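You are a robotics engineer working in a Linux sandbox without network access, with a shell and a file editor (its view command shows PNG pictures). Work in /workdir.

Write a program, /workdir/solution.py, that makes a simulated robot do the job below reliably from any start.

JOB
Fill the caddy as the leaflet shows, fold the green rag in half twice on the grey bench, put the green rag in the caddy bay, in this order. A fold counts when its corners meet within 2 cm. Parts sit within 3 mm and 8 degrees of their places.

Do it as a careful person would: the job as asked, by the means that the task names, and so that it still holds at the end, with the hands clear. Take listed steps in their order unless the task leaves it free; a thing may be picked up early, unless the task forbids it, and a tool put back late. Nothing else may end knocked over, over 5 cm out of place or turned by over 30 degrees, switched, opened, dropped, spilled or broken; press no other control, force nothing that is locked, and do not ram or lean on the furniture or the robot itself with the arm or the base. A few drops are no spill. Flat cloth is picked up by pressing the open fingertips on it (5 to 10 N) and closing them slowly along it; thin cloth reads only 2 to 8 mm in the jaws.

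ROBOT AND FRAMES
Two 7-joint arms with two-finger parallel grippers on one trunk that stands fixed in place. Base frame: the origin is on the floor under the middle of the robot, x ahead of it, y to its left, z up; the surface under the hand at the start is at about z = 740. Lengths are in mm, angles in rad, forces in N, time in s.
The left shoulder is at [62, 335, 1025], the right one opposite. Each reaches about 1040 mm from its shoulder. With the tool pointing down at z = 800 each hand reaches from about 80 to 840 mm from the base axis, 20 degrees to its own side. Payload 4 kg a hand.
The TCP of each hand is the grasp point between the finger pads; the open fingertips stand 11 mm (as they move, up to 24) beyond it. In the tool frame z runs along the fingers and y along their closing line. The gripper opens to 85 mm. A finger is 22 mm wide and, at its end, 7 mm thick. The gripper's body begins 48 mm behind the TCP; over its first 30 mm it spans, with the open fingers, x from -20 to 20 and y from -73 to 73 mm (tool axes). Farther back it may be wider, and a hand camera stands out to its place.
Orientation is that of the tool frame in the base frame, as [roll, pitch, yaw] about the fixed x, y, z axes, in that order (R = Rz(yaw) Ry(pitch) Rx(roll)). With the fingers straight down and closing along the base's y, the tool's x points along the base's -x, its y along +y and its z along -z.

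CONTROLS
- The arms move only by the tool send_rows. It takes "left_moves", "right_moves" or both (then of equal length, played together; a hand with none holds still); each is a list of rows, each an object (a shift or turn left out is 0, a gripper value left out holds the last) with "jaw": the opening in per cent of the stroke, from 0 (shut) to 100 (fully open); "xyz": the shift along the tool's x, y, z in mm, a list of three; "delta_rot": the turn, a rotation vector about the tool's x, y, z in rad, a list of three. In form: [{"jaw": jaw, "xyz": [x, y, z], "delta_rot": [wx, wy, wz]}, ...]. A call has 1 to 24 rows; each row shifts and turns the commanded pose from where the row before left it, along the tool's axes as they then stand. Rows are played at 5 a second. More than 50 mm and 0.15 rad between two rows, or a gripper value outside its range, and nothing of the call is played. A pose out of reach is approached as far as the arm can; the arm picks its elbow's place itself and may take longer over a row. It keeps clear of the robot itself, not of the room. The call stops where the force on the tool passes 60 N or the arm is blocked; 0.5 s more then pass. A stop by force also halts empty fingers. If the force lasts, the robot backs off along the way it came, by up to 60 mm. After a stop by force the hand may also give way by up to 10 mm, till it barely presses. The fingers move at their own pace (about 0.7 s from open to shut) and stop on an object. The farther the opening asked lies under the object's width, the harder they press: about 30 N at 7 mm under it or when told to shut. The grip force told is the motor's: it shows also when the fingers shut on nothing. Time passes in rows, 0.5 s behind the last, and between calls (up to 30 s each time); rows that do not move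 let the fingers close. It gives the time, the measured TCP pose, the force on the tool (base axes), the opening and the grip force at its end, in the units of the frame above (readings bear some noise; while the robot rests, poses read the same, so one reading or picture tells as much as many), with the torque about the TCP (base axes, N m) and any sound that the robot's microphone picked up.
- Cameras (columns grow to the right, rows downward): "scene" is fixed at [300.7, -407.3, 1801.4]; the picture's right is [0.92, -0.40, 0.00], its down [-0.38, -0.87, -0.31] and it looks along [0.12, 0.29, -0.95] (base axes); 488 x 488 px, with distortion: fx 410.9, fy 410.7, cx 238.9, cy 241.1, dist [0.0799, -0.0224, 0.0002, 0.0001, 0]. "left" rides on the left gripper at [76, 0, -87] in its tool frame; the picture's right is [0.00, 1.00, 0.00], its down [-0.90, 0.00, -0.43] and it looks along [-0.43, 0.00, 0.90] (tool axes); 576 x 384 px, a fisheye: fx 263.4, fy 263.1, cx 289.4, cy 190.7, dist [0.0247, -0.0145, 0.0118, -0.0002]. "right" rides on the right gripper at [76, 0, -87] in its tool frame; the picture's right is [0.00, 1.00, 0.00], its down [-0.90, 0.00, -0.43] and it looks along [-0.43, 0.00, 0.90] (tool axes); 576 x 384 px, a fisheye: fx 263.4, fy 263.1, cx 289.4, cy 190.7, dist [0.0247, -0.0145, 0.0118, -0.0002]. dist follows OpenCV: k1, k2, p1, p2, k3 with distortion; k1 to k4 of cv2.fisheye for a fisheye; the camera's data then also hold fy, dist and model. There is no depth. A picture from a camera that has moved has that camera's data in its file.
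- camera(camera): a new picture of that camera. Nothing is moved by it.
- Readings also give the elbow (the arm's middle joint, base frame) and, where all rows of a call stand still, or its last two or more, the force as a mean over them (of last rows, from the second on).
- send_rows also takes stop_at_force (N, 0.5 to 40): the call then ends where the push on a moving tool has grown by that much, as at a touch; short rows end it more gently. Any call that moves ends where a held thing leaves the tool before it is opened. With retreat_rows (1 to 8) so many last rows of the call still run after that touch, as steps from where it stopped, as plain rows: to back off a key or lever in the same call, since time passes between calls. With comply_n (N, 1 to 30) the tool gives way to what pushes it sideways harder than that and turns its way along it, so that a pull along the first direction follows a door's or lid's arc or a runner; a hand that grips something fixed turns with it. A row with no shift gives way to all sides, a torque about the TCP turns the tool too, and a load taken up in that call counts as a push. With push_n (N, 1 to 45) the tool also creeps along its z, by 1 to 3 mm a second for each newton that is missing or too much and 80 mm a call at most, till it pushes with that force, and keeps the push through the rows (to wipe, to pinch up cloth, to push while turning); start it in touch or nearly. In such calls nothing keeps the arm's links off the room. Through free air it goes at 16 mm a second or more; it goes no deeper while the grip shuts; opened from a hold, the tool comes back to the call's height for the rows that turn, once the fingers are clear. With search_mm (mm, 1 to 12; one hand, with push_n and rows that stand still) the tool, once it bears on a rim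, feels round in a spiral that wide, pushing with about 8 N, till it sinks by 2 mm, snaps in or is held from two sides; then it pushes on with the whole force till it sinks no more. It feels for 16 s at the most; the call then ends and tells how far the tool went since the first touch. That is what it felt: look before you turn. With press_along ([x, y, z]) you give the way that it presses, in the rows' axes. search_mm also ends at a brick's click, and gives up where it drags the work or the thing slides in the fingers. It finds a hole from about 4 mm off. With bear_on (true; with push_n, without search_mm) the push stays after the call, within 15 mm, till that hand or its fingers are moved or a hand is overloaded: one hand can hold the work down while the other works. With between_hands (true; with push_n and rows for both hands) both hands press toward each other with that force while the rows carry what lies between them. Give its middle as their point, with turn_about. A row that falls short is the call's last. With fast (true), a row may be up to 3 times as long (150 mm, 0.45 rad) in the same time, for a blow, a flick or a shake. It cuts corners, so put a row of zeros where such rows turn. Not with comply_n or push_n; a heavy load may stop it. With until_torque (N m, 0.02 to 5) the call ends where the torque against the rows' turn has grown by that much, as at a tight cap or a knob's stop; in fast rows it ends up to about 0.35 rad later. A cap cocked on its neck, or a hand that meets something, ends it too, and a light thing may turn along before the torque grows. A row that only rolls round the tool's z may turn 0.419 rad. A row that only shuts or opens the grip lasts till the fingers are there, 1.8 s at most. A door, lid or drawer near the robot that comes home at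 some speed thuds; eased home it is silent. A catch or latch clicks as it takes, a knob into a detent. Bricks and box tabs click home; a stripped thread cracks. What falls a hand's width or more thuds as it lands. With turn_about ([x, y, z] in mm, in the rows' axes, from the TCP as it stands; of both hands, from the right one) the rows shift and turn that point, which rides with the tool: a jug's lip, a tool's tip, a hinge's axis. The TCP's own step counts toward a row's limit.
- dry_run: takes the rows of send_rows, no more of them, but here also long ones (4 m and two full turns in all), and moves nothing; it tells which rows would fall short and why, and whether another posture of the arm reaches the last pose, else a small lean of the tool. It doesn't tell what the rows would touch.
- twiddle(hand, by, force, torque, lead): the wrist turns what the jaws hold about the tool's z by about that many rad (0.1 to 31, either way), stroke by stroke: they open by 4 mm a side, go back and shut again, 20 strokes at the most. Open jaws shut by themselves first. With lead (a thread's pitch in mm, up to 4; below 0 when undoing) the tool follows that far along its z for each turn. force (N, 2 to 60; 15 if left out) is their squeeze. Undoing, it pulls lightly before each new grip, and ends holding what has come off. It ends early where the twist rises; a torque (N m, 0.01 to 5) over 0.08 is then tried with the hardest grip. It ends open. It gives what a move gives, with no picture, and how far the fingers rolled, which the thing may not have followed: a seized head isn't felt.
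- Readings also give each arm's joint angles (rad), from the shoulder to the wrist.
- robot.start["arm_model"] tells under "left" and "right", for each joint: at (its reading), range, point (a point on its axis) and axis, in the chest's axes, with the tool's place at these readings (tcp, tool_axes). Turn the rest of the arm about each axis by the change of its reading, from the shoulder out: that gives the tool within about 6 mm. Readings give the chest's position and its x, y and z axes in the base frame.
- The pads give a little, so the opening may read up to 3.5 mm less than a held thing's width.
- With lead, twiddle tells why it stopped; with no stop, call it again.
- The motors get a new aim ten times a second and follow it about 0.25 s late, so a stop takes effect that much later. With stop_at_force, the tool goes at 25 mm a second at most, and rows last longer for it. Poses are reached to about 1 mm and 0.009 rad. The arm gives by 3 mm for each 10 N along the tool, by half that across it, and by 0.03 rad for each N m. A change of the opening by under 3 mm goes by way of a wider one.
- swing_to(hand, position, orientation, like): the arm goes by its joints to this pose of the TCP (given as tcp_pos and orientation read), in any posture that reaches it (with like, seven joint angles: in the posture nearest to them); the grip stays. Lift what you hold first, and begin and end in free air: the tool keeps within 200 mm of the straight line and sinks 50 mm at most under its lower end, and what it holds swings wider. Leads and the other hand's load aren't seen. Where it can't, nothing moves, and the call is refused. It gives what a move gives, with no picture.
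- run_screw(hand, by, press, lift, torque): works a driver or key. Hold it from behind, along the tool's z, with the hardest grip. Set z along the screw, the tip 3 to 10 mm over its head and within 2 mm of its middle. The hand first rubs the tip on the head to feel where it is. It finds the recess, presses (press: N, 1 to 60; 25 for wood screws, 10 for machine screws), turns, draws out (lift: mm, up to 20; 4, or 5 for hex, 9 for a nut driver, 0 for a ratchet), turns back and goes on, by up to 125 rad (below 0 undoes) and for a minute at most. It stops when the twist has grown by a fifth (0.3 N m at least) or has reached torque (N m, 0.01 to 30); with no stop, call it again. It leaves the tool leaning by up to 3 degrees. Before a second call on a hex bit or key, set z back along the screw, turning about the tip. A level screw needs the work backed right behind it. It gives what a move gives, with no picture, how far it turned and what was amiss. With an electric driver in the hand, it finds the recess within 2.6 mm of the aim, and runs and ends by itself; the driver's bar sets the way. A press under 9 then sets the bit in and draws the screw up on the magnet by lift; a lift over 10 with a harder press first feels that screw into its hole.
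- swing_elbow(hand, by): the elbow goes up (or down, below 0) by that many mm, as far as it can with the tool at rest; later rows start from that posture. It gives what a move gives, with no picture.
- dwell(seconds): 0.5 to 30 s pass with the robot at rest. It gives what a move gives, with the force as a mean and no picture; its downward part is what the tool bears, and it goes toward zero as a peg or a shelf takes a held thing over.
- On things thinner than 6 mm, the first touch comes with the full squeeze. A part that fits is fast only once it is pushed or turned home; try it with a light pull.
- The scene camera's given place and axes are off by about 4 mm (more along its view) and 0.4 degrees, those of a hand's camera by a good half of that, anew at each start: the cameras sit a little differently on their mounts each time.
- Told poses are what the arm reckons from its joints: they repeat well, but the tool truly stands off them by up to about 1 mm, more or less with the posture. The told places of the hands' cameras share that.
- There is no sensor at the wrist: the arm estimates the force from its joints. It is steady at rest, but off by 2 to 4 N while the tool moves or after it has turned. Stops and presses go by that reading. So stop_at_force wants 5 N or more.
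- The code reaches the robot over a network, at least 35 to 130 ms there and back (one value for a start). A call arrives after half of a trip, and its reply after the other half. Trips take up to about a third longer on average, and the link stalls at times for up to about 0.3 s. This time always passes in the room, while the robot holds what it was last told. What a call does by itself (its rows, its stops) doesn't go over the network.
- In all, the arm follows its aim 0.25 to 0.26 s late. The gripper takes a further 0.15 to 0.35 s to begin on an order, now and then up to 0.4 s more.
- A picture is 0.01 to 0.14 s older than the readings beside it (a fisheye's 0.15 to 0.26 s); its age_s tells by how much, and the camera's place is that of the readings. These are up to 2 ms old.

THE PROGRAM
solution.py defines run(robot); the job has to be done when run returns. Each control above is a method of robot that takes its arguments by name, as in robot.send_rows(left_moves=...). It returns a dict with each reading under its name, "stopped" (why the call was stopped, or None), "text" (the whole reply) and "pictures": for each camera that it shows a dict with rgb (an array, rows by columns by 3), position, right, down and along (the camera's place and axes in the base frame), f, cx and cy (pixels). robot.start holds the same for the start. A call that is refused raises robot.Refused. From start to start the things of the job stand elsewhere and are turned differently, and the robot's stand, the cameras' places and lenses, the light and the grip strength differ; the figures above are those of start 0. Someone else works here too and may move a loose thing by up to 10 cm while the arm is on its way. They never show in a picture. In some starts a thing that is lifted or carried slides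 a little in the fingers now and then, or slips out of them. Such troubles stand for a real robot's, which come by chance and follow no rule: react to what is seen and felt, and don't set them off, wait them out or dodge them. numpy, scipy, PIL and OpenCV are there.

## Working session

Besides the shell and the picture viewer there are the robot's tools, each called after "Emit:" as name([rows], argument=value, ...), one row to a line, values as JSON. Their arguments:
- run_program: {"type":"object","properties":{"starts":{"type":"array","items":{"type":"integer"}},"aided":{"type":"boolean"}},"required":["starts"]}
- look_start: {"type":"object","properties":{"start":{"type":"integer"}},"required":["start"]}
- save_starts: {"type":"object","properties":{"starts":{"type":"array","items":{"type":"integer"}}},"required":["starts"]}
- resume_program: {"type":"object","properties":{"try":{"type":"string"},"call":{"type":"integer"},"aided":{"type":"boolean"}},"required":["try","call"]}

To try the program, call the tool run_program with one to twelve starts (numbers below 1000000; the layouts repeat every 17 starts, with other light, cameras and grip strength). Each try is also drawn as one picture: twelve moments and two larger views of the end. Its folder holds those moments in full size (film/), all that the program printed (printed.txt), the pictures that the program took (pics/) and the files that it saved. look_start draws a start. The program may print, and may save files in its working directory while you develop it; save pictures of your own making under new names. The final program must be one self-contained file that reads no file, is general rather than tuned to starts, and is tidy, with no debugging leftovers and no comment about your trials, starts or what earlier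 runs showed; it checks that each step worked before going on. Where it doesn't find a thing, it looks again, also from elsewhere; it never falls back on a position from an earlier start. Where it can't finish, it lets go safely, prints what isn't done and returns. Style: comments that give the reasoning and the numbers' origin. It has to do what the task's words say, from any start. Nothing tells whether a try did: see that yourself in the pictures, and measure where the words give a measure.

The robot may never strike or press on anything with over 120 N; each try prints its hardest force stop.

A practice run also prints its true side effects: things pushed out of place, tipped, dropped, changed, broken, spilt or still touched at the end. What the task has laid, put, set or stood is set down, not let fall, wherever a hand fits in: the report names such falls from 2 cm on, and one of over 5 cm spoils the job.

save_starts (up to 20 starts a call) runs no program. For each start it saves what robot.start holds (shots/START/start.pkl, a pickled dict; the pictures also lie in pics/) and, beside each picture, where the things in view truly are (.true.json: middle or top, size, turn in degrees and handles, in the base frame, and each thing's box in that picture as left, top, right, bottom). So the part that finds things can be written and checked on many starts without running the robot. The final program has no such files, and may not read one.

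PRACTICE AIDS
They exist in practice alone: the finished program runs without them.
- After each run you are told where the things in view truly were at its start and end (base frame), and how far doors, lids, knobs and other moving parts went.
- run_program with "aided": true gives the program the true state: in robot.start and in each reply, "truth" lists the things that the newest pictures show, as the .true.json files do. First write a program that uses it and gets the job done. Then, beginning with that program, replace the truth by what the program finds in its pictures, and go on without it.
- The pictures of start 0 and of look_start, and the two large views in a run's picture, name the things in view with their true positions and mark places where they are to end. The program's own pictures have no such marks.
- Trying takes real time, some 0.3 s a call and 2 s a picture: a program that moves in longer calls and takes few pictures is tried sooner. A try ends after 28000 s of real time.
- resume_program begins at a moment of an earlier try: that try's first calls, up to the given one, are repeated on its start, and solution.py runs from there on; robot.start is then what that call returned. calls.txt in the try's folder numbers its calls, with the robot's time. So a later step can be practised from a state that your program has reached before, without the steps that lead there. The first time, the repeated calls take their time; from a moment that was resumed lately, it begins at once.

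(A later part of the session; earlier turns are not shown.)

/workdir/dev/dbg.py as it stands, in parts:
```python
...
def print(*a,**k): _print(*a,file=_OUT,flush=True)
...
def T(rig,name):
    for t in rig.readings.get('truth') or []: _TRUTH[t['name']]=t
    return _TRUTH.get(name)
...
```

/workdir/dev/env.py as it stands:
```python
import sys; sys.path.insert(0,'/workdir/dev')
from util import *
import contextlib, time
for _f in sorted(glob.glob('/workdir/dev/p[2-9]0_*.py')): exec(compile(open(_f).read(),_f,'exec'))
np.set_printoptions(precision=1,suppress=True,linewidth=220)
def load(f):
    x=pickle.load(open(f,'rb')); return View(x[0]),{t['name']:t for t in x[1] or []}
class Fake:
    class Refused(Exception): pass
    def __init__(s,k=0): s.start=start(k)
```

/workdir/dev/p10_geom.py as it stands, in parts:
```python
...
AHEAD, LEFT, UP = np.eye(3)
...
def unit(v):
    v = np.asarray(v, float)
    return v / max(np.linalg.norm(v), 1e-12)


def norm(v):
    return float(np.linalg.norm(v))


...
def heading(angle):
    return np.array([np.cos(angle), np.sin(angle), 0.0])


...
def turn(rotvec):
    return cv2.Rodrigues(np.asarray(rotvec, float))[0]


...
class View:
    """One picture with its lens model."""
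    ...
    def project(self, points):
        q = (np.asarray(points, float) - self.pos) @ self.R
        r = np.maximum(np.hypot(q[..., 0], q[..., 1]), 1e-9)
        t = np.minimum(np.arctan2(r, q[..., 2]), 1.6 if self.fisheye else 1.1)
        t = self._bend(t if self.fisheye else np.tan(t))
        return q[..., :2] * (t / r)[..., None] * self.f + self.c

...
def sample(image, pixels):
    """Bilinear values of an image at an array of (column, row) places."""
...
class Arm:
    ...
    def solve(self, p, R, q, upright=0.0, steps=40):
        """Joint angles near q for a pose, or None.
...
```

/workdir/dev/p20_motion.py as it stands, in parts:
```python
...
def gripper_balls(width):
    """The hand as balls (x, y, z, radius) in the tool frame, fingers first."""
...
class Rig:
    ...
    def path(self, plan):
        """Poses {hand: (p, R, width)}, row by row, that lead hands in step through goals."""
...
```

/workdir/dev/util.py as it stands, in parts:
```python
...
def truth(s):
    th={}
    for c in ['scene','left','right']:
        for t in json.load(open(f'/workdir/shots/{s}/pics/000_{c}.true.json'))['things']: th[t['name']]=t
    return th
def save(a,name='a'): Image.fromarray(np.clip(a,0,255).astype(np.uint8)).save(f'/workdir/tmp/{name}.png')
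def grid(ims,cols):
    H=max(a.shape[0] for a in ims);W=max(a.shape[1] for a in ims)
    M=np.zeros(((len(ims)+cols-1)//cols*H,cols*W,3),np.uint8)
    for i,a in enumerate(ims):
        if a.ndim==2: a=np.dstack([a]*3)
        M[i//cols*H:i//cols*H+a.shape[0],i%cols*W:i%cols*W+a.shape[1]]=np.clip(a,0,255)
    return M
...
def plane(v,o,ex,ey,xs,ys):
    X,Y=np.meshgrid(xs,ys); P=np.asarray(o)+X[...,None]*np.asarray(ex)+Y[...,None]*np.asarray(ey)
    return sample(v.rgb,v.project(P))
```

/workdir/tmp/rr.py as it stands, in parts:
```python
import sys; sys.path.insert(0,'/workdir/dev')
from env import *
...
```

Emit:
run_program(starts=[29,30,31,32,33], aided=true)

```text
start 29: the program ran to its end; ended at 117 s after 79 calls; force stops 0; side effects: none; picture: runs/039_start29/film.png
truly, at the start (base frame, mm): paint caddy middle [489.0, -94.0, 757.0], turned 72.0 degrees; orange dropper bottle middle [444.0, -558.0, 779.0], turned -46.0 degrees; brown dropper bottle middle [427.0, -359.0, 787.0], turned 166.0 degrees; grey dropper bottle middle [579.0, -421.0, 752.0], turned -98.0 degrees; yellow pigment jar middle [354.0, -342.0, 761.0], turned -113.0 degrees; white rinsing cup middle [654.0, -600.0, 768.0], turned 24.0 degrees; red stippling brush middle [469.0, -410.0, 818.0], turned -94.0 degrees; green rag middle [503.0, 232.0, 765.0], its own corners [[511.0, 268.0, 762.0], [406.0, 253.0, 744.0], [456.0, 277.0, 788.0], [608.0, 265.0, 741.0]], 21% lying open; caddy bay top [508.0, -35.0, 746.0], turned 72.0 degrees; bottle board middle [474.0, -410.0, 753.0], turned -94.0 degrees; paint caddy leaflet middle [779.0, -157.0, 873.0], turned -92.0 degrees
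truly, at the end (base frame, mm): paint caddy middle [489.0, -94.0, 757.0], turned 72.0 degrees; orange dropper bottle middle [444.0, -558.0, 779.0], turned -46.0 degrees; brown dropper bottle middle [427.0, -359.0, 787.0], turned 166.0 degrees; grey dropper bottle middle [579.0, -421.0, 752.0], turned -98.0 degrees; yellow pigment jar middle [354.0, -342.0, 761.0], turned -113.0 degrees; white rinsing cup middle [654.0, -600.0, 768.0], turned 24.0 degrees; red stippling brush middle [469.0, -410.0, 818.0], turned -94.0 degrees; green rag middle [503.0, 232.0, 765.0], its own corners [[511.0, 268.0, 762.0], [406.0, 253.0, 744.0], [456.0, 277.0, 788.0], [608.0, 265.0, 741.0]], 21% lying open; grey bench top [725.0, -70.0, 740.0], turned -90.0 degrees; caddy bay top [508.0, -35.0, 746.0], turned 72.0 degrees; bottle board middle [474.0, -410.0, 753.0], turned -94.0 degrees

start 30: the program ran to its end; ended at 125 s after 79 calls; force stops 0; side effects: none; picture: runs/039_start30/film.png
truly, at the start (base frame, mm): paint caddy middle [386.0, -133.0, 757.0], turned 111.0 degrees; orange dropper bottle middle [480.0, -621.0, 779.0], turned -28.0 degrees; brown dropper bottle middle [489.0, -397.0, 779.0], turned -45.0 degrees; grey dropper bottle middle [247.0, -416.0, 779.0], turned -87.0 degrees; yellow pigment jar middle [370.0, -505.0, 769.0], turned -92.0 degrees; white rinsing cup middle [522.0, -494.0, 768.0], turned 79.0 degrees; red stippling brush middle [350.0, -447.0, 818.0], turned -94.0 degrees; green rag middle [415.0, 176.0, 764.0], its own corners [[432.0, 210.0, 741.0], [338.0, 187.0, 741.0], [344.0, 195.0, 778.0], [511.0, 211.0, 741.0]], 19% lying open; grey bench top [625.0, -70.0, 740.0], turned -90.0 degrees; caddy bay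 top [364.0, -74.0, 746.0], turned 111.0 degrees; bottle board middle [355.0, -448.0, 753.0], turned -94.0 degrees; paint caddy leaflet middle [710.0, -179.0, 873.0], turned -76.0 degrees
truly, at the end (base frame, mm): paint caddy middle [386.0, -133.0, 757.0], turned 111.0 degrees; orange dropper bottle middle [480.0, -621.0, 779.0], turned -28.0 degrees; brown dropper bottle middle [489.0, -397.0, 779.0], turned -45.0 degrees; grey dropper bottle middle [247.0, -416.0, 779.0], turned -87.0 degrees; yellow pigment jar middle [370.0, -505.0, 769.0], turned -92.0 degrees; white rinsing cup middle [522.0, -494.0, 768.0], turned 79.0 degrees; red stippling brush middle [350.0, -447.0, 818.0], turned -94.0 degrees; green rag middle [415.0, 176.0, 764.0], its own corners [[432.0, 210.0, 741.0], [338.0, 187.0, 741.0], [344.0, 195.0, 778.0], [511.0, 211.0, 741.0]], 19% lying open; grey bench top [625.0, -70.0, 740.0], turned -90.0 degrees; caddy bay top [364.0, -74.0, 746.0], turned 111.0 degrees; bottle board middle [355.0, -448.0, 753.0], turned -94.0 degrees; paint caddy leaflet middle [710.0, -179.0, 873.0], turned -76.0 degrees

start 31: the program ran to its end; ended at 112 s after 76 calls; force stops 0; side effects: none; picture: runs/039_start31/film.png
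truly, at the start (base frame, mm): paint caddy middle [512.0, -195.0, 757.0], turned -91.0 degrees; orange dropper bottle middle [613.0, -445.0, 779.0], turned 31.0 degrees; brown dropper bottle middle [634.0, -731.0, 779.0], turned 31.0 degrees; grey dropper bottle middle [658.0, -603.0, 779.0], turned -88.0 degrees; yellow pigment jar middle [422.0, -460.0, 761.0], turned -178.0 degrees; white rinsing cup middle [503.0, -712.0, 768.0], turned -146.0 degrees; red stippling brush middle [510.0, -535.0, 818.0], turned -90.0 degrees; green rag middle [501.0, 127.0, 763.0], its own corners [[530.0, 159.0, 741.0], [412.0, 129.0, 741.0], [480.0, 184.0, 763.0], [598.0, 123.0, 741.0]], 21% lying open; grey bench top [775.0, -170.0, 740.0], turned -90.0 degrees; caddy bay top [511.0, -257.0, 746.0], turned -91.0 degrees; bottle board middle [515.0, -535.0, 753.0], turned -90.0 degrees
truly, at the end (base frame, mm): paint caddy middle [512.0, -195.0, 757.0], turned -91.0 degrees; orange dropper bottle middle [613.0, -445.0, 779.0], turned 31.0 degrees; brown dropper bottle middle [634.0, -731.0, 779.0], turned 31.0 degrees; grey dropper bottle middle [658.0, -603.0, 779.0], turned -88.0 degrees; yellow pigment jar middle [422.0, -460.0, 761.0], turned -178.0 degrees; white rinsing cup middle [503.0, -712.0, 768.0], turned -146.0 degrees; red stippling brush middle [510.0, -535.0, 818.0], turned -90.0 degrees; green rag middle [501.0, 127.0, 763.0], its own corners [[530.0, 159.0, 741.0], [412.0, 129.0, 741.0], [480.0, 184.0, 763.0], [598.0, 123.0, 741.0]], 21% lying open; grey bench top [775.0, -170.0, 740.0], turned -90.0 degrees; caddy bay top [511.0, -257.0, 746.0], turned -91.0 degrees; bottle board middle [515.0, -535.0, 753.0], turned -90.0 degrees

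start 32: the program ran to its end; ended at 122 s after 79 calls; force stops 0; side effects: none; picture: runs/039_start32/film.png
truly, at the start (base frame, mm): paint caddy middle [530.0, -130.0, 757.0], turned 178.0 degrees; orange dropper bottle middle [611.0, -354.0, 779.0], turned 115.0 degrees; brown dropper bottle middle [606.0, -607.0, 779.0], turned 170.0 degrees; grey dropper bottle middle [417.0, -558.0, 779.0], turned 130.0 degrees; yellow pigment jar middle [669.0, -472.0, 761.0], turned -139.0 degrees; white rinsing cup middle [393.0, -398.0, 768.0], turned 77.0 degrees; red stippling brush middle [510.0, -435.0, 818.0], turned -90.0 degrees; green rag middle [539.0, 184.0, 759.0], its own corners [[556.0, 240.0, 746.0], [454.0, 213.0, 743.0], [617.0, 201.0, 762.0], [638.0, 213.0, 741.0]], 25% lying open; grey bench top [775.0, -70.0, 740.0], turned -90.0 degrees; caddy bay top [468.0, -128.0, 746.0], turned 178.0 degrees; bottle board middle [515.0, -435.0, 753.0], turned -90.0 degrees
truly, at the end (base frame, mm): paint caddy middle [530.0, -130.0, 757.0], turned 178.0 degrees; orange dropper bottle middle [611.0, -354.0, 779.0], turned 115.0 degrees; brown dropper bottle middle [606.0, -607.0, 779.0], turned 170.0 degrees; grey dropper bottle middle [417.0, -558.0, 779.0], turned 130.0 degrees; yellow pigment jar middle [669.0, -472.0, 761.0], turned -139.0 degrees; white rinsing cup middle [393.0, -398.0, 768.0], turned 77.0 degrees; red stippling brush middle [510.0, -435.0, 818.0], turned -90.0 degrees; green rag middle [539.0, 184.0, 759.0], its own corners [[556.0, 240.0, 746.0], [454.0, 213.0, 743.0], [617.0, 201.0, 762.0], [638.0, 213.0, 741.0]], 25% lying open; grey bench top [775.0, -70.0, 740.0], turned -90.0 degrees; caddy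 bay top [468.0, -128.0, 746.0], turned 178.0 degrees; bottle board middle [515.0, -435.0, 753.0], turned -90.0 degrees

start 33: the program ran to its end; ended at 119 s after 82 calls; force stops 0; side effects: none; picture: runs/039_start33/film.png
truly, at the start (base frame, mm): paint caddy middle [547.0, -159.0, 757.0], turned -97.0 degrees; orange dropper bottle middle [576.0, -569.0, 787.0], turned 160.0 degrees; brown dropper bottle middle [667.0, -427.0, 779.0], turned 165.0 degrees; grey dropper bottle middle [424.0, -454.0, 779.0], turned -42.0 degrees; yellow pigment jar middle [401.0, -384.0, 761.0], turned 25.0 degrees; white rinsing cup middle [407.0, -533.0, 768.0], turned 120.0 degrees; red stippling brush middle [525.0, -473.0, 818.0], turned -95.0 degrees; green rag middle [552.0, 158.0, 764.0], its own corners [[588.0, 192.0, 741.0], [449.0, 188.0, 771.0], [495.0, 206.0, 770.0], [658.0, 164.0, 741.0]], 23% lying open; grey bench top [775.0, -120.0, 740.0], turned -90.0 degrees; caddy bay top [540.0, -221.0, 746.0], turned -97.0 degrees; bottle board middle [530.0, -474.0, 753.0], turned -95.0 degrees; paint caddy leaflet middle [853.0, -209.0, 873.0], turned -107.0 degrees
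truly, at the end (base frame, mm): paint caddy middle [547.0, -159.0, 757.0], turned -97.0 degrees; orange dropper bottle middle [576.0, -569.0, 787.0], turned 160.0 degrees; brown dropper bottle middle [667.0, -427.0, 779.0], turned 165.0 degrees; grey dropper bottle middle [424.0, -454.0, 779.0], turned -42.0 degrees; yellow pigment jar middle [401.0, -384.0, 761.0], turned 25.0 degrees; white rinsing cup middle [407.0, -533.0, 768.0], turned 120.0 degrees; red stippling brush middle [525.0, -473.0, 818.0], turned -95.0 degrees; green rag middle [552.0, 158.0, 764.0], its own corners [[588.0, 192.0, 741.0], [449.0, 188.0, 771.0], [495.0, 206.0, 770.0], [658.0, 164.0, 741.0]], 23% lying open; grey bench top [775.0, -120.0, 740.0], turned -90.0 degrees; caddy bay top [540.0, -221.0, 746.0], turned -97.0 degrees; bottle board middle [530.0, -474.0, 753.0], turned -95.0 degrees
```

```bash
cd /workdir; ls runs | tail -20 | tr '\n' ' '; grep -E "SKIP|TROUBLE|STOP|Error|!" runs/03[89]_start*/out.txt | cut -c1-220; df -h /workdir | tail -1
```

```text
035_start15 036_start15 037_start15 038_start17 038_start18 038_start19 038_start20 038_start21 038_start22 038_start23 038_start24 038_start25 038_start26 038_start27 038_start28 039_start29 039_start30 039_start31 039_start32 039_start33 runs/038_start21/out.txt:[20 v7 t=27] SKIP part grey dropper bottle the way is blocked by the wall
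runs/038_start21/out.txt:[20 v7 t=27] SKIP part grey dropper bottle the way is blocked by the wall
runs/038_start21/out.txt:[20 v7 t=27] SKIP part brown dropper bottle the way is blocked by the wall
runs/038_start21/out.txt:[20 v7 t=27] SKIP part brown dropper bottle the way is blocked by the wall
runs/039_start29/out.txt:[47 v16 t=66] SKIP part white rinsing cup the way is blocked by the wall
runs/039_start30/out.txt:[35 v12 t=52] SKIP part orange dropper bottle the way is blocked by the wall
runs/039_start31/out.txt:[29 v10 t=40] SKIP part brown dropper bottle the way is blocked by the wall
runs/039_start31/out.txt:[44 v15 t=61] SKIP part white rinsing cup the way is blocked by the wall
runs/039_start32/out.txt:[29 v10 t=41] SKIP part brown dropper bottle the way is blocked by the wall
/dev/vda        252G  2.9G   79G   4% /
```

```bash
cd /workdir; cat > dev/data.py <<'E'
from env import *
import re
NAMES=['grey dropper bottle','brown dropper bottle','orange dropper bottle','red stippling brush','white rinsing cup','yellow pigment jar']
STARTS=list(range(17,34))
def rundir(s): return glob.glob(f'/workdir/runs/03[89]_start{s}')[0]
def survey(s):
    d=rundir(s); out={}
    for l in open(d+'/out.txt'):
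        m=re.match(r'\[(\d+) v(\d+) t=\d+\] (.*)',l.strip())
        if not m or m.group(3).startswith(('SKIP','swing')): continue
        f=glob.glob(f'{d}/v{int(m.group(2)):03d}_*.pkl')[0]; x=pickle.load(open(f,'rb')); v=View(x[0]); v.readings=x[2]; v.pic=x[0]
        out.setdefault(m.group(3),[]).append(v)
    return out,pickle.load(open(d+'/truth.pkl','rb'))
E
python3 - <<'E'
import sys; sys.path.insert(0,'dev')
from data import *
ims=[]
for s in (21,29):
    S,t=survey(s); print({k:len(v) for k,v in S.items()})
    ims+=[S['homeR'][0].rgb,S['survey'][1].rgb,S['caddyR'][2].rgb]
save(grid([ims[i] for i in (0,3,1,4,2,5)],2))
print(S['homeR'][0].pic.keys(), S['homeR'][0].readings)
E
```

```text
{'homeL': 1, 'homeR': 1, 'scene': 1, 'survey': 4, 'part orange dropper bottle': 2, 'part red stippling brush': 2, 'part white rinsing cup': 2, 'part yellow pigment jar': 2, 'caddyR': 3, 'caddyL': 3, 'edge': 1, 'rag': 1}
{'homeL': 1, 'homeR': 1, 'scene': 1, 'survey': 4, 'part grey dropper bottle': 2, 'part brown dropper bottle': 2, 'part orange dropper bottle': 2, 'part red stippling brush': 2, 'part white rinsing cup': 1, 'part yellow pigment jar': 2, 'caddyR': 3, 'caddyL': 3, 'edge': 1, 'rag': 1}
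dict_keys(['position', 'right', 'down', 'along', 'f', 'cx', 'cy', 'fy', 'dist', 'model', 'age_s', 'rgb']) {}
```

View /workdir/tmp/a.png

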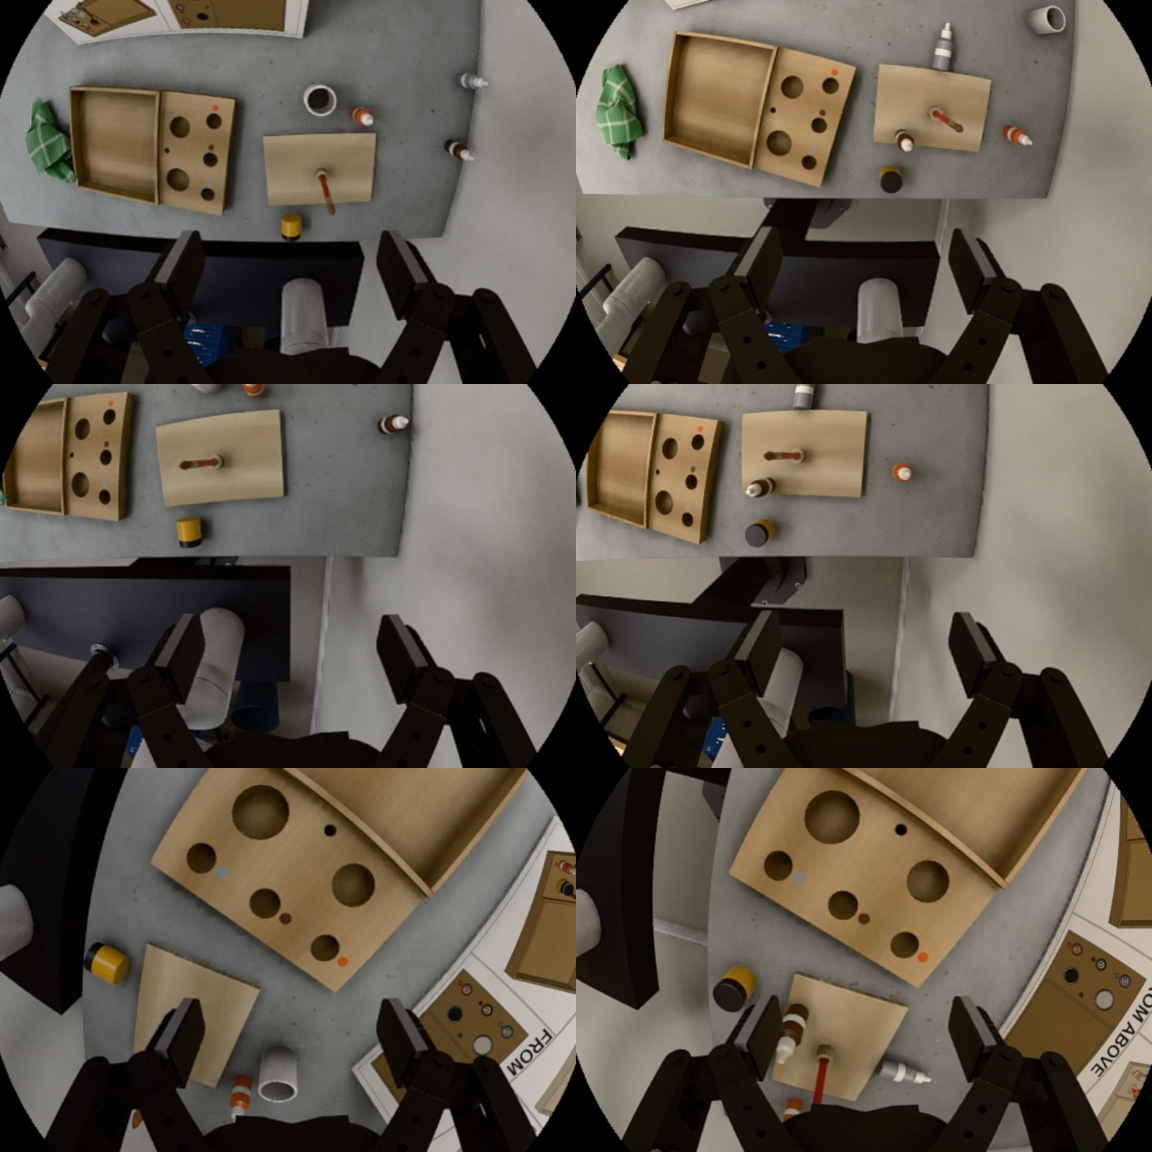

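```bash
cd /workdir; cat > tmp/cad.py <<'E'
import sys; sys.path.insert(0,'/workdir/dev')
from data import *
from scipy.sparse import lil_matrix
import copy
def moved(v,m):
    w=copy.copy(v); w.pos=v.pos+v.R@m[:3]; w.R=v.R@turn(m[3:6]/300); return w
A=np.linspace(0,2*np.pi,24,endpoint=False); C=np.column_stack([np.cos(A),np.sin(A),0*A])
# geometry: z, 6x(x,y,r)
G0=np.array([760,-138,66,14,-138,0,14,-138,-66,14,-57,-6,5,-79,46,24,-79,-50,20.])
def contour(G):
    P=[];N=[]
    for x,y,r in G[1:].reshape(6,3): P.append([x,y,G[0]]+r*C); N.append(C)
    t=np.linspace(-95,95,16); P.append(np.column_stack([-165+0*t,t,G[0]+0*t])); N.append(np.tile([1.,0,0],(16,1)))
    t=np.linspace(-155,-60,10)
    for s in (1,-1): P.append(np.column_stack([t,s*105+0*t,G[0]+0*t])); N.append(np.tile([0,-s,0.],(10,1)))
    return np.vstack(P),np.vstack(N)
def world(P,c): return P@turn(UP*c[2]/100).T+[c[0],c[1],0]
def edges(v,img,P,Q,reach):
    p=v.project(P); 
    t=v.project(P+np.cross(UP,Q-P))-p; t/=np.linalg.norm(t,axis=1)[:,None]; n=t[:,::-1]*[1,-1]; n*=np.sign(((v.project(Q)-p)*n).sum(1))[:,None]
    s=np.arange(-reach-1,reach+1.01,.25); prof=sample(img,p[:,None]+s[:,None]*n[:,None])
    g=(prof[:,8:]-prof[:,:-8]); g=np.linalg.norm(g,axis=2)*(g[...,0]>0); k=np.clip(g.argmax(1),1,g.shape[1]-2); i=np.arange(len(k))
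    a,b,c=g[i,k-1],g[i,k],g[i,k+1]; d=s[4:-4][k]+.25*np.clip((a-c)/(2*(a-2*b+c)-1e-9),-1,1)
    ok=(b>8)&(p[:,1]<215)&(p[:,1]>8)&(np.abs(d)<reach-.3)
    return p+d[:,None]*n,n,ok
data=[]
for s in STARTS:
    S,t=survey(s); c=t['paint caddy']; vs=[(0,v) for v in S['caddyR']]+[(1,v) for v in S['caddyL']]
    for h,v in vs: v.img=cv2.GaussianBlur(v.rgb.astype(np.float32),(0,0),.6)
    data.append([np.concatenate([c['centre'][:2],[np.radians(c['yaw'])*100],np.zeros(12)]),vs,None]); data[-1].append(data[-1][0].copy())
G=G0.copy()
def res(G,x,vs,ms):
    P=world(contour(G)[0],x); return np.concatenate([((moved(v,x[3+6*h:9+6*h]).project(P)-q)*n).sum(1)[ok] for (h,v),(q,n,ok) in zip(vs,ms)]+[x[3:]*0.15])
for it,reach in enumerate((6,5,3,2,2,2)):
    P,N=contour(G)
    for d in data:
        x,vs=d[:2]; d[2]=[edges(moved(v,x[3+6*h:9+6*h]),v.img,world(P,x),world(P+N,x),reach) for h,v in vs]
        d[0]=least_squares(lambda x:res(G,x,vs,d[2]),x,loss='cauchy',f_scale=.5).x
    # Schur step for G
    H=np.zeros((19,19)); b=np.zeros(19)
    for x,vs,ms,_ in data:
        r=res(G,x,vs,ms); J=np.array([(res(G+1e-3*e,x,vs,ms)-r)/1e-3 for e in np.eye(19)]).T; K=np.array([(res(G,x+1e-3*e,vs,ms)-r)/1e-3 for e in np.eye(15)]).T
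        w=1/np.sqrt(1+(r/.5)**2); J*=w[:,None];K*=w[:,None]; r=r*w; J-=K@np.linalg.lstsq(K,J,rcond=None)[0]; H+=J.T@J; b-=J.T@r
    G=G+np.linalg.solve(H,b); np.set_printoptions(precision=2); print(it,G)
for s,(x,vs,ms,x0) in zip(STARTS,data):
    r=res(G,x,vs,ms); print(s,(x-x0)[:3],x[3:9],x[9:],len(r),np.median(np.abs(r)).round(2))
pickle.dump({s:d[0] for s,d in zip(STARTS,data)},open('/workdir/tmp/cal.pkl','wb'))
ims=[]
for k in (0,4,8):
    x,vs=data[k][:2]; h,v=vs[2]; v=moved(v,x[3:9]); a=x[2]/100
    im=plane(v,[x[0],x[1],G[0]],heading(a),-heading(a+np.pi/2),np.arange(-175,-10,.4),np.arange(-115,115,.4)).copy()
    for p in contour(G)[0]: cv2.circle(im,(int((p[0]+175)/.4),int((115-p[1])/.4)),1,(0,255,0))
    ims.append(im)
save(grid(ims,3))
E
python3 tmp/cad.py
```

```text
0 [ 763.45 -136.21   65.97   12.88 -136.22   -0.05   12.92 -136.33  -66.03   12.98  -56.16   -4.62    4.44  -78.1    47.7    22.49  -78.14  -48.26   18.57]
1 [ 764.58 -135.98   65.94   12.86 -135.98   -0.01   12.86 -136.02  -65.95   12.89  -56.01   -4.2     4.54  -78.     47.89   22.39  -78.04  -47.99   18.42]
2 [ 764.86 -135.92   65.94   12.87 -135.92    0.     12.85 -135.94  -65.92   12.88  -55.97   -4.07    4.61  -77.99   47.95   22.37  -78.01  -47.91   18.41]
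3 [ 764.86 -135.9    65.94   12.88 -135.9     0.01   12.85 -135.92  -65.91   12.87  -55.96   -4.04    4.63  -77.98   47.96   22.36  -78.    -47.89   18.4 ]
4 [ 764.86 -135.9    65.94   12.88 -135.9     0.01   12.85 -135.91  -65.91   12.87  -55.95   -4.02    4.64  -77.98   47.97   22.36  -78.    -47.88   18.4 ]
5 [ 764.86 -135.9    65.94   12.88 -135.9     0.01   12.85 -135.91  -65.91   12.87  -55.95   -4.02    4.64  -77.97   47.97   22.36  -77.99  -47.88   18.4 ]
17 [ 3.25 -0.54  2.84] [-2.28  1.13 -1.77  1.75  1.63 -7.72] [-0.53 -2.74  3.92 -0.32  2.7  -7.1 ] 1052 0.18
18 [-4.18  1.24  4.55] [ -2.25  -1.33  -0.54  -1.57   6.4  -11.9 ] [  4.62   2.01  -4.67   0.15   1.11 -13.38] 1075 0.19
19 [-9.53 -3.18  9.31] [ -2.65   3.74  -3.35   0.48  14.66 -25.47] [ -0.88   0.92   0.1   -0.97  12.56 -25.91] 1065 0.18
20 [-0.64  0.11 -0.87] [-3.77  0.83 -1.87 -0.17  4.13  2.82] [ 2.94 -3.77 -2.86 -5.7  -0.92  1.51] 1060 0.3
21 [-13.25   1.81  14.11] [ -3.9    0.81  -0.79   0.18  18.01 -37.07] [ -2.88  -1.49  -7.66  -4.2   18.13 -37.21] 1067 0.19
22 [-1.54 -0.8   0.98] [-2.75  2.12 -3.53  0.4   1.79 -0.25] [ 0.54  0.4   1.9  -1.82  2.69 -3.21] 1067 0.16
23 [-0.41 -0.76 -0.54] [-3.15 -0.12  1.36 -1.79  1.24  0.29] [ 1.99  2.6  -0.9   2.24 -2.76  0.63] 1054 0.19
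24 [ 0.25 -0.43  0.42] [-1.59  1.38 -6.68 -2.25  2.04  0.14] [ 3.44  1.45  2.45 -0.11 -1.72 -0.2 ] 1066 0.16
25 [ 0.33  0.37 -0.39] [-0.14 -1.73 -0.05 -3.47  1.44 -0.32] [ 1.92  1.23 -1.46 -0.37 -2.36 -0.93] 1070 0.18
26 [-0.89  0.4   1.05] [-3.25  2.9   2.2   3.7   5.64 -2.18] [ 3.51 -3.1  -2.35 -6.19  1.33 -1.56] 1061 0.29
27 [ 0.42 -0.54 -0.39] [ 0.36 -0.91 -3.55 -2.01  1.52  1.09] [-0.56  3.32 -1.49  2.95  1.1   0.38] 1053 0.18
28 [-10.96   2.81 -12.54] [  2.01   4.17   4.33   6.44 -14.6   34.25] [-4.85 -2.1  -2.04 -1.63 -6.58 34.77] 1054 0.3
29 [ 0.53 -0.62 -0.47] [ 1.23 -1.8  -7.13 -2.69 -2.65  0.98] [ 4.01 -1.25 -2.   -0.99 -3.32  1.76] 1074 0.19
30 [-2.94 -0.71  1.39] [ 2.4   0.    1.08  1.3  -0.14 -7.54] [-3.05  4.88 -0.63  0.19  6.36 -4.07] 1061 0.19
31 [-6.47  0.58 -5.63] [ 0.54  0.75 -0.73 -0.72 -8.85 17.95] [ 3.8   0.68  0.51 -0.77 -8.83 18.8 ] 1053 0.15
32 [ 0.05 -0.77  0.27] [ 0.02 -0.8   3.33 -0.66 -1.19 -1.47] [ 0.15 -0.34  6.27 -4.13  0.24  0.33] 1033 0.16
33 [11.13 -0.58 11.78] [ -2.93   6.31   0.81   4.28  15.17 -30.68] [ -4.03  -4.1   -2.04  -6.86  17.67 -30.29] 1047 0.24
```

View /workdir/tmp/a.png

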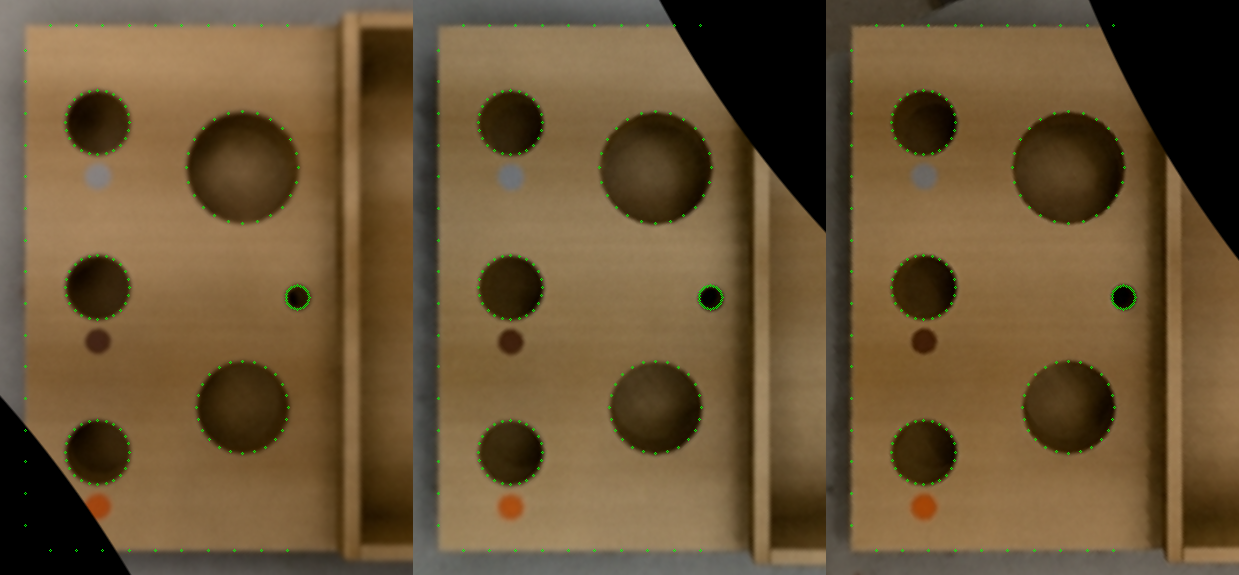

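```bash
cd /workdir; cat > tmp/pz.py <<'E'
import sys; sys.path.insert(0,'/workdir/dev')
from data import *
ims=[]
def side(v,c,axis,L=70,W=34):
    d=unit(v.pos-c); ex=unit(np.cross(axis,d)); ey=np.cross(ex,d)
    return plane(v,c,ex,ey,np.arange(-W,W,.33),np.arange(-L,L,.33)).copy()
S,t=survey(29)
n=NAMES[0]; ims.append(side(S['part '+n][0],np.array(t[n]['centre']),heading(np.radians(-8))))
ims.append(side(S['caddyR'][2],np.array(t[NAMES[1]]['centre']),UP))
ims.append(side(S['caddyR'][2],np.array(t[NAMES[3]]['centre']),UP,L=70))
S,t=survey(21)
n=NAMES[5]; ims.append(side(S['part '+n][0],np.array(t[n]['centre']),AHEAD))
ims.append(side(S['caddyR'][2],np.array(t[NAMES[4]]['centre']),UP))
S,t=survey(18)
ims.append(side(S['part '+NAMES[4]][0],np.array(t[NAMES[3]]['centre']),UP))
for n,m in ((0,4),(2,3),(1,5),(3,5),(4,3),(5,3)):
    ims.append(side(S['part '+NAMES[m]][1],np.array(t[NAMES[n]]['centre']),UP))
save(grid(ims,6))
E
python3 tmp/pz.py
```

```text
(no output)
```

View /workdir/tmp/a.png

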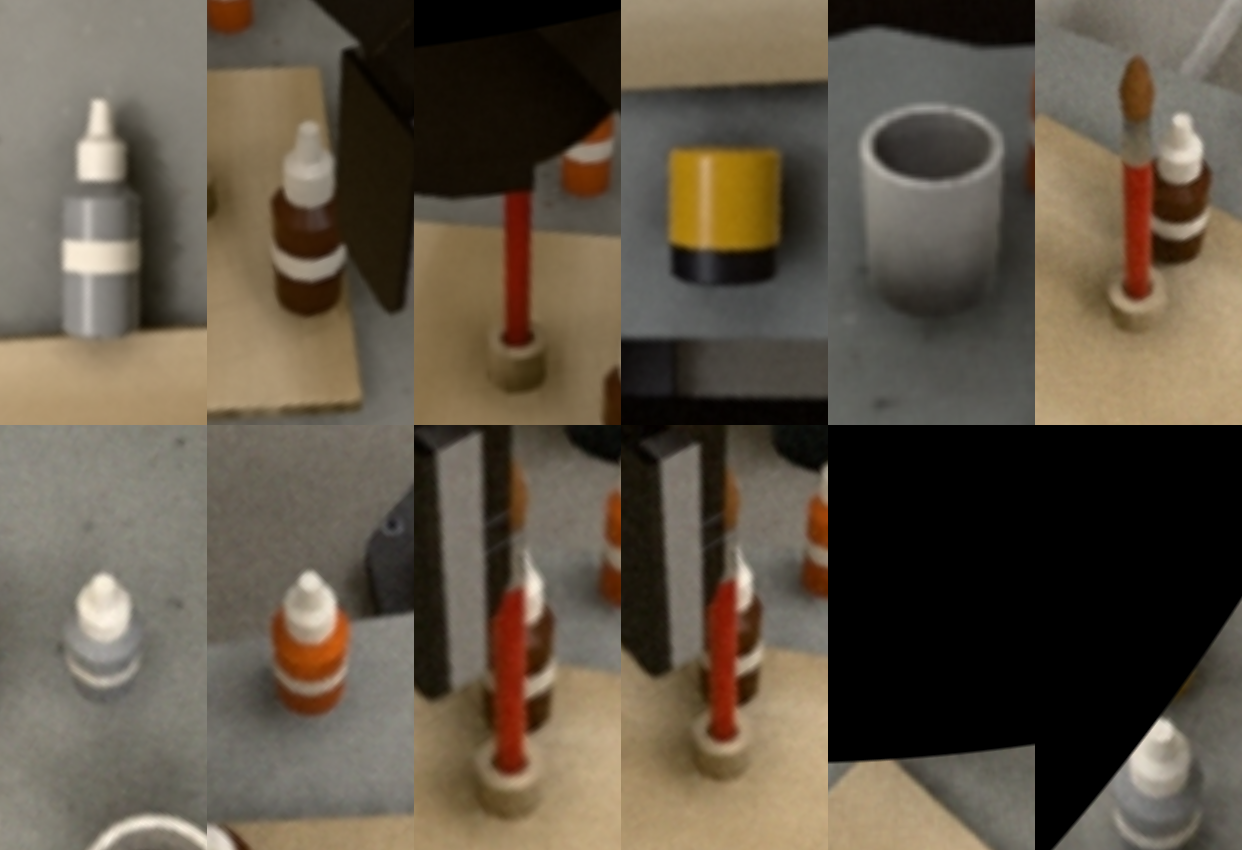

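```bash
cd /workdir; sed -i 's/\[x\[3:\]\*0.15\]/[x[3:]*np.tile([.3,.3,.2,.8,.8,.8],2)]/; s/vs=\[(0,v) for v in S\[.caddyR.\]\]/vs=[(0,v) for v in S["caddyR"]+S["homeR"]+S["survey"][::3]]/; s/for v in S\[.caddyL.\]\]/for v in S["caddyL"]+S["homeL"]+S["rag"]]/; s/G0=np.array(.*/G0=np.array([765,-136,66,12.9,-136,0,12.9,-136,-66,12.9,-56,-4,4.6,-78,48,22.4,-78,-48,18.4])/; s/(6,5,3,2,2,2)/(5,3,2,2)/' tmp/cad.py; python3 tmp/cad.py
python3 - <<'E'
import sys; sys.path.insert(0,'/workdir/dev')
from data import *
ims=[]
for s,k in ((17,'homeL'),(19,'homeL'),(22,'scene'),(26,'scene')):
    S,t=survey(s); ims.append(S[k][0].rgb)
S,t=survey(17)
for k,w in (('homeR',85),('edge',60)):
    v=S[k][0]; im=v.rgb.copy(); Rt=v.R@np.array([[0,1,0],[-.902,0,-.431],[-.431,0,.902]]); p=v.pos-Rt@[76,0,-87]
    for b in gripper_balls(w):
        if b[2]>-85:
            c=p+Rt@b[:3]; cv2.circle(im,tuple(v.project(c).astype(int).tolist()),int(263*np.arcsin(min(1,b[3]/norm(c-v.pos)))),(255,0,0))
    ims.append(im)
save(grid(ims,2))
E
```

```text
0 [ 764.5  -135.88   65.96   12.76 -135.88    0.01   12.75 -135.9   -65.94   12.76  -55.92   -4.01    4.46  -77.94   47.98   22.3   -77.95  -47.92   18.31]
1 [ 764.23 -135.86   65.96   12.79 -135.86    0.02   12.76 -135.88  -65.93   12.78  -55.9    -4.01    4.51  -77.91   47.99   22.31  -77.94  -47.9    18.33]
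2 [ 764.1  -135.85   65.96   12.8  -135.85    0.02   12.77 -135.87  -65.92   12.79  -55.89   -4.01    4.54  -77.9    47.99   22.31  -77.93  -47.89   18.34]
3 [ 764.06 -135.85   65.96   12.81 -135.85    0.02   12.77 -135.87  -65.92   12.79  -55.88   -4.      4.54  -77.9    47.99   22.31  -77.93  -47.89   18.34]
17 [ 0.46 -0.42 -0.02] [-2.1   1.31 -0.88  2.44 -1.53  0.63] [ 0.81 -2.35  4.91  0.65 -1.56  0.28] 1931 0.21
18 [-0.06  0.06  0.18] [-0.55 -1.11  0.04 -0.85  0.03 -0.4 ] [ 1.57  1.93 -4.33  0.08 -0.26  0.22] 1917 0.19
19 [ 0.11 -0.36 -0.58] [ 0.72  3.04 -3.17 -0.03  0.89  0.9 ] [ 0.5   0.38  0.8  -1.15  0.83  1.32] 1893 0.2
20 [-1.25 -0.11 -0.22] [-1.68  0.2  -1.56 -0.73  2.42  0.32] [ 1.4  -1.84 -1.66 -3.07  1.38 -0.03] 1903 0.26
21 [ 0.25 -0.02  0.71] [-1.01  0.39 -0.59  0.18  1.26 -0.47] [ 1.14 -0.42 -6.14 -2.14  0.47 -1.21] 1912 0.22
22 [-0.71 -1.15  0.3 ] [-1.5   1.86 -3.12  0.36 -0.1   1.03] [ 2.75  0.25  2.82 -1.4  -0.42 -2.22] 1882 0.19
23 [-0.26 -0.59 -0.37] [-2.97  0.38  2.11 -0.82  1.28 -0.53] [ 0.02  0.79 -0.75  0.41 -0.51  0.95] 1910 0.19
24 [ 0.26 -0.35  0.46] [-0.26  0.48 -6.35 -2.94  0.64 -0.55] [ 1.82  0.6   2.95 -0.78 -0.03  0.5 ] 1911 0.18
25 [ 0.55  0.21 -0.64] [-0.07 -0.37  1.13 -1.37  1.11  0.33] [ 0.48  0.27 -1.11 -1.19 -1.13  0.54] 1882 0.18
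26 [-0.53  0.31  0.61] [-2.42  0.59  1.89  0.8   4.13 -1.03] [ 3.95 -1.21 -0.81 -3.42  0.55 -0.92] 1890 0.29
27 [ 0.3  -0.47 -0.58] [ 0.87 -0.72 -2.76 -1.36  0.88  1.29] [-0.99  1.68 -1.24  1.38  1.32  1.16] 1933 0.21
28 [ 1.13 -0.11 -0.58] [ 0.91  1.88  4.58  3.42 -0.52  1.78] [-0.87 -1.21 -0.67 -0.1   1.29 -0.63] 1868 0.24
29 [-0.26 -0.57  0.28] [ 0.48  0.08 -5.86 -0.12 -1.12 -0.79] [ 2.37 -0.51 -1.31  0.22 -0.69  0.33] 1915 0.19
30 [-0.77 -0.05 -0.81] [ 0.51 -0.4   1.5   1.05 -0.11 -0.73] [ 0.22  4.06  0.12 -0.22  0.5   0.89] 1901 0.2
31 [-0.25  0.24  0.71] [-1.25  1.32  0.26  0.36 -0.32  0.92] [ 2.41  0.42  1.23 -0.47 -0.67  1.53] 1899 0.2
32 [ 0.04 -0.77  0.19] [-0.16 -0.99  3.99 -0.58 -1.1  -1.12] [-0.76  0.4   7.21 -2.88  1.19  0.99] 1704 0.18
33 [ 0.55 -0.45  0.76] [-0.37  2.52  0.28  0.23  1.67 -0.22] [ 1.21 -2.22 -0.62 -3.9   1.12 -1.32] 1868 0.22
```

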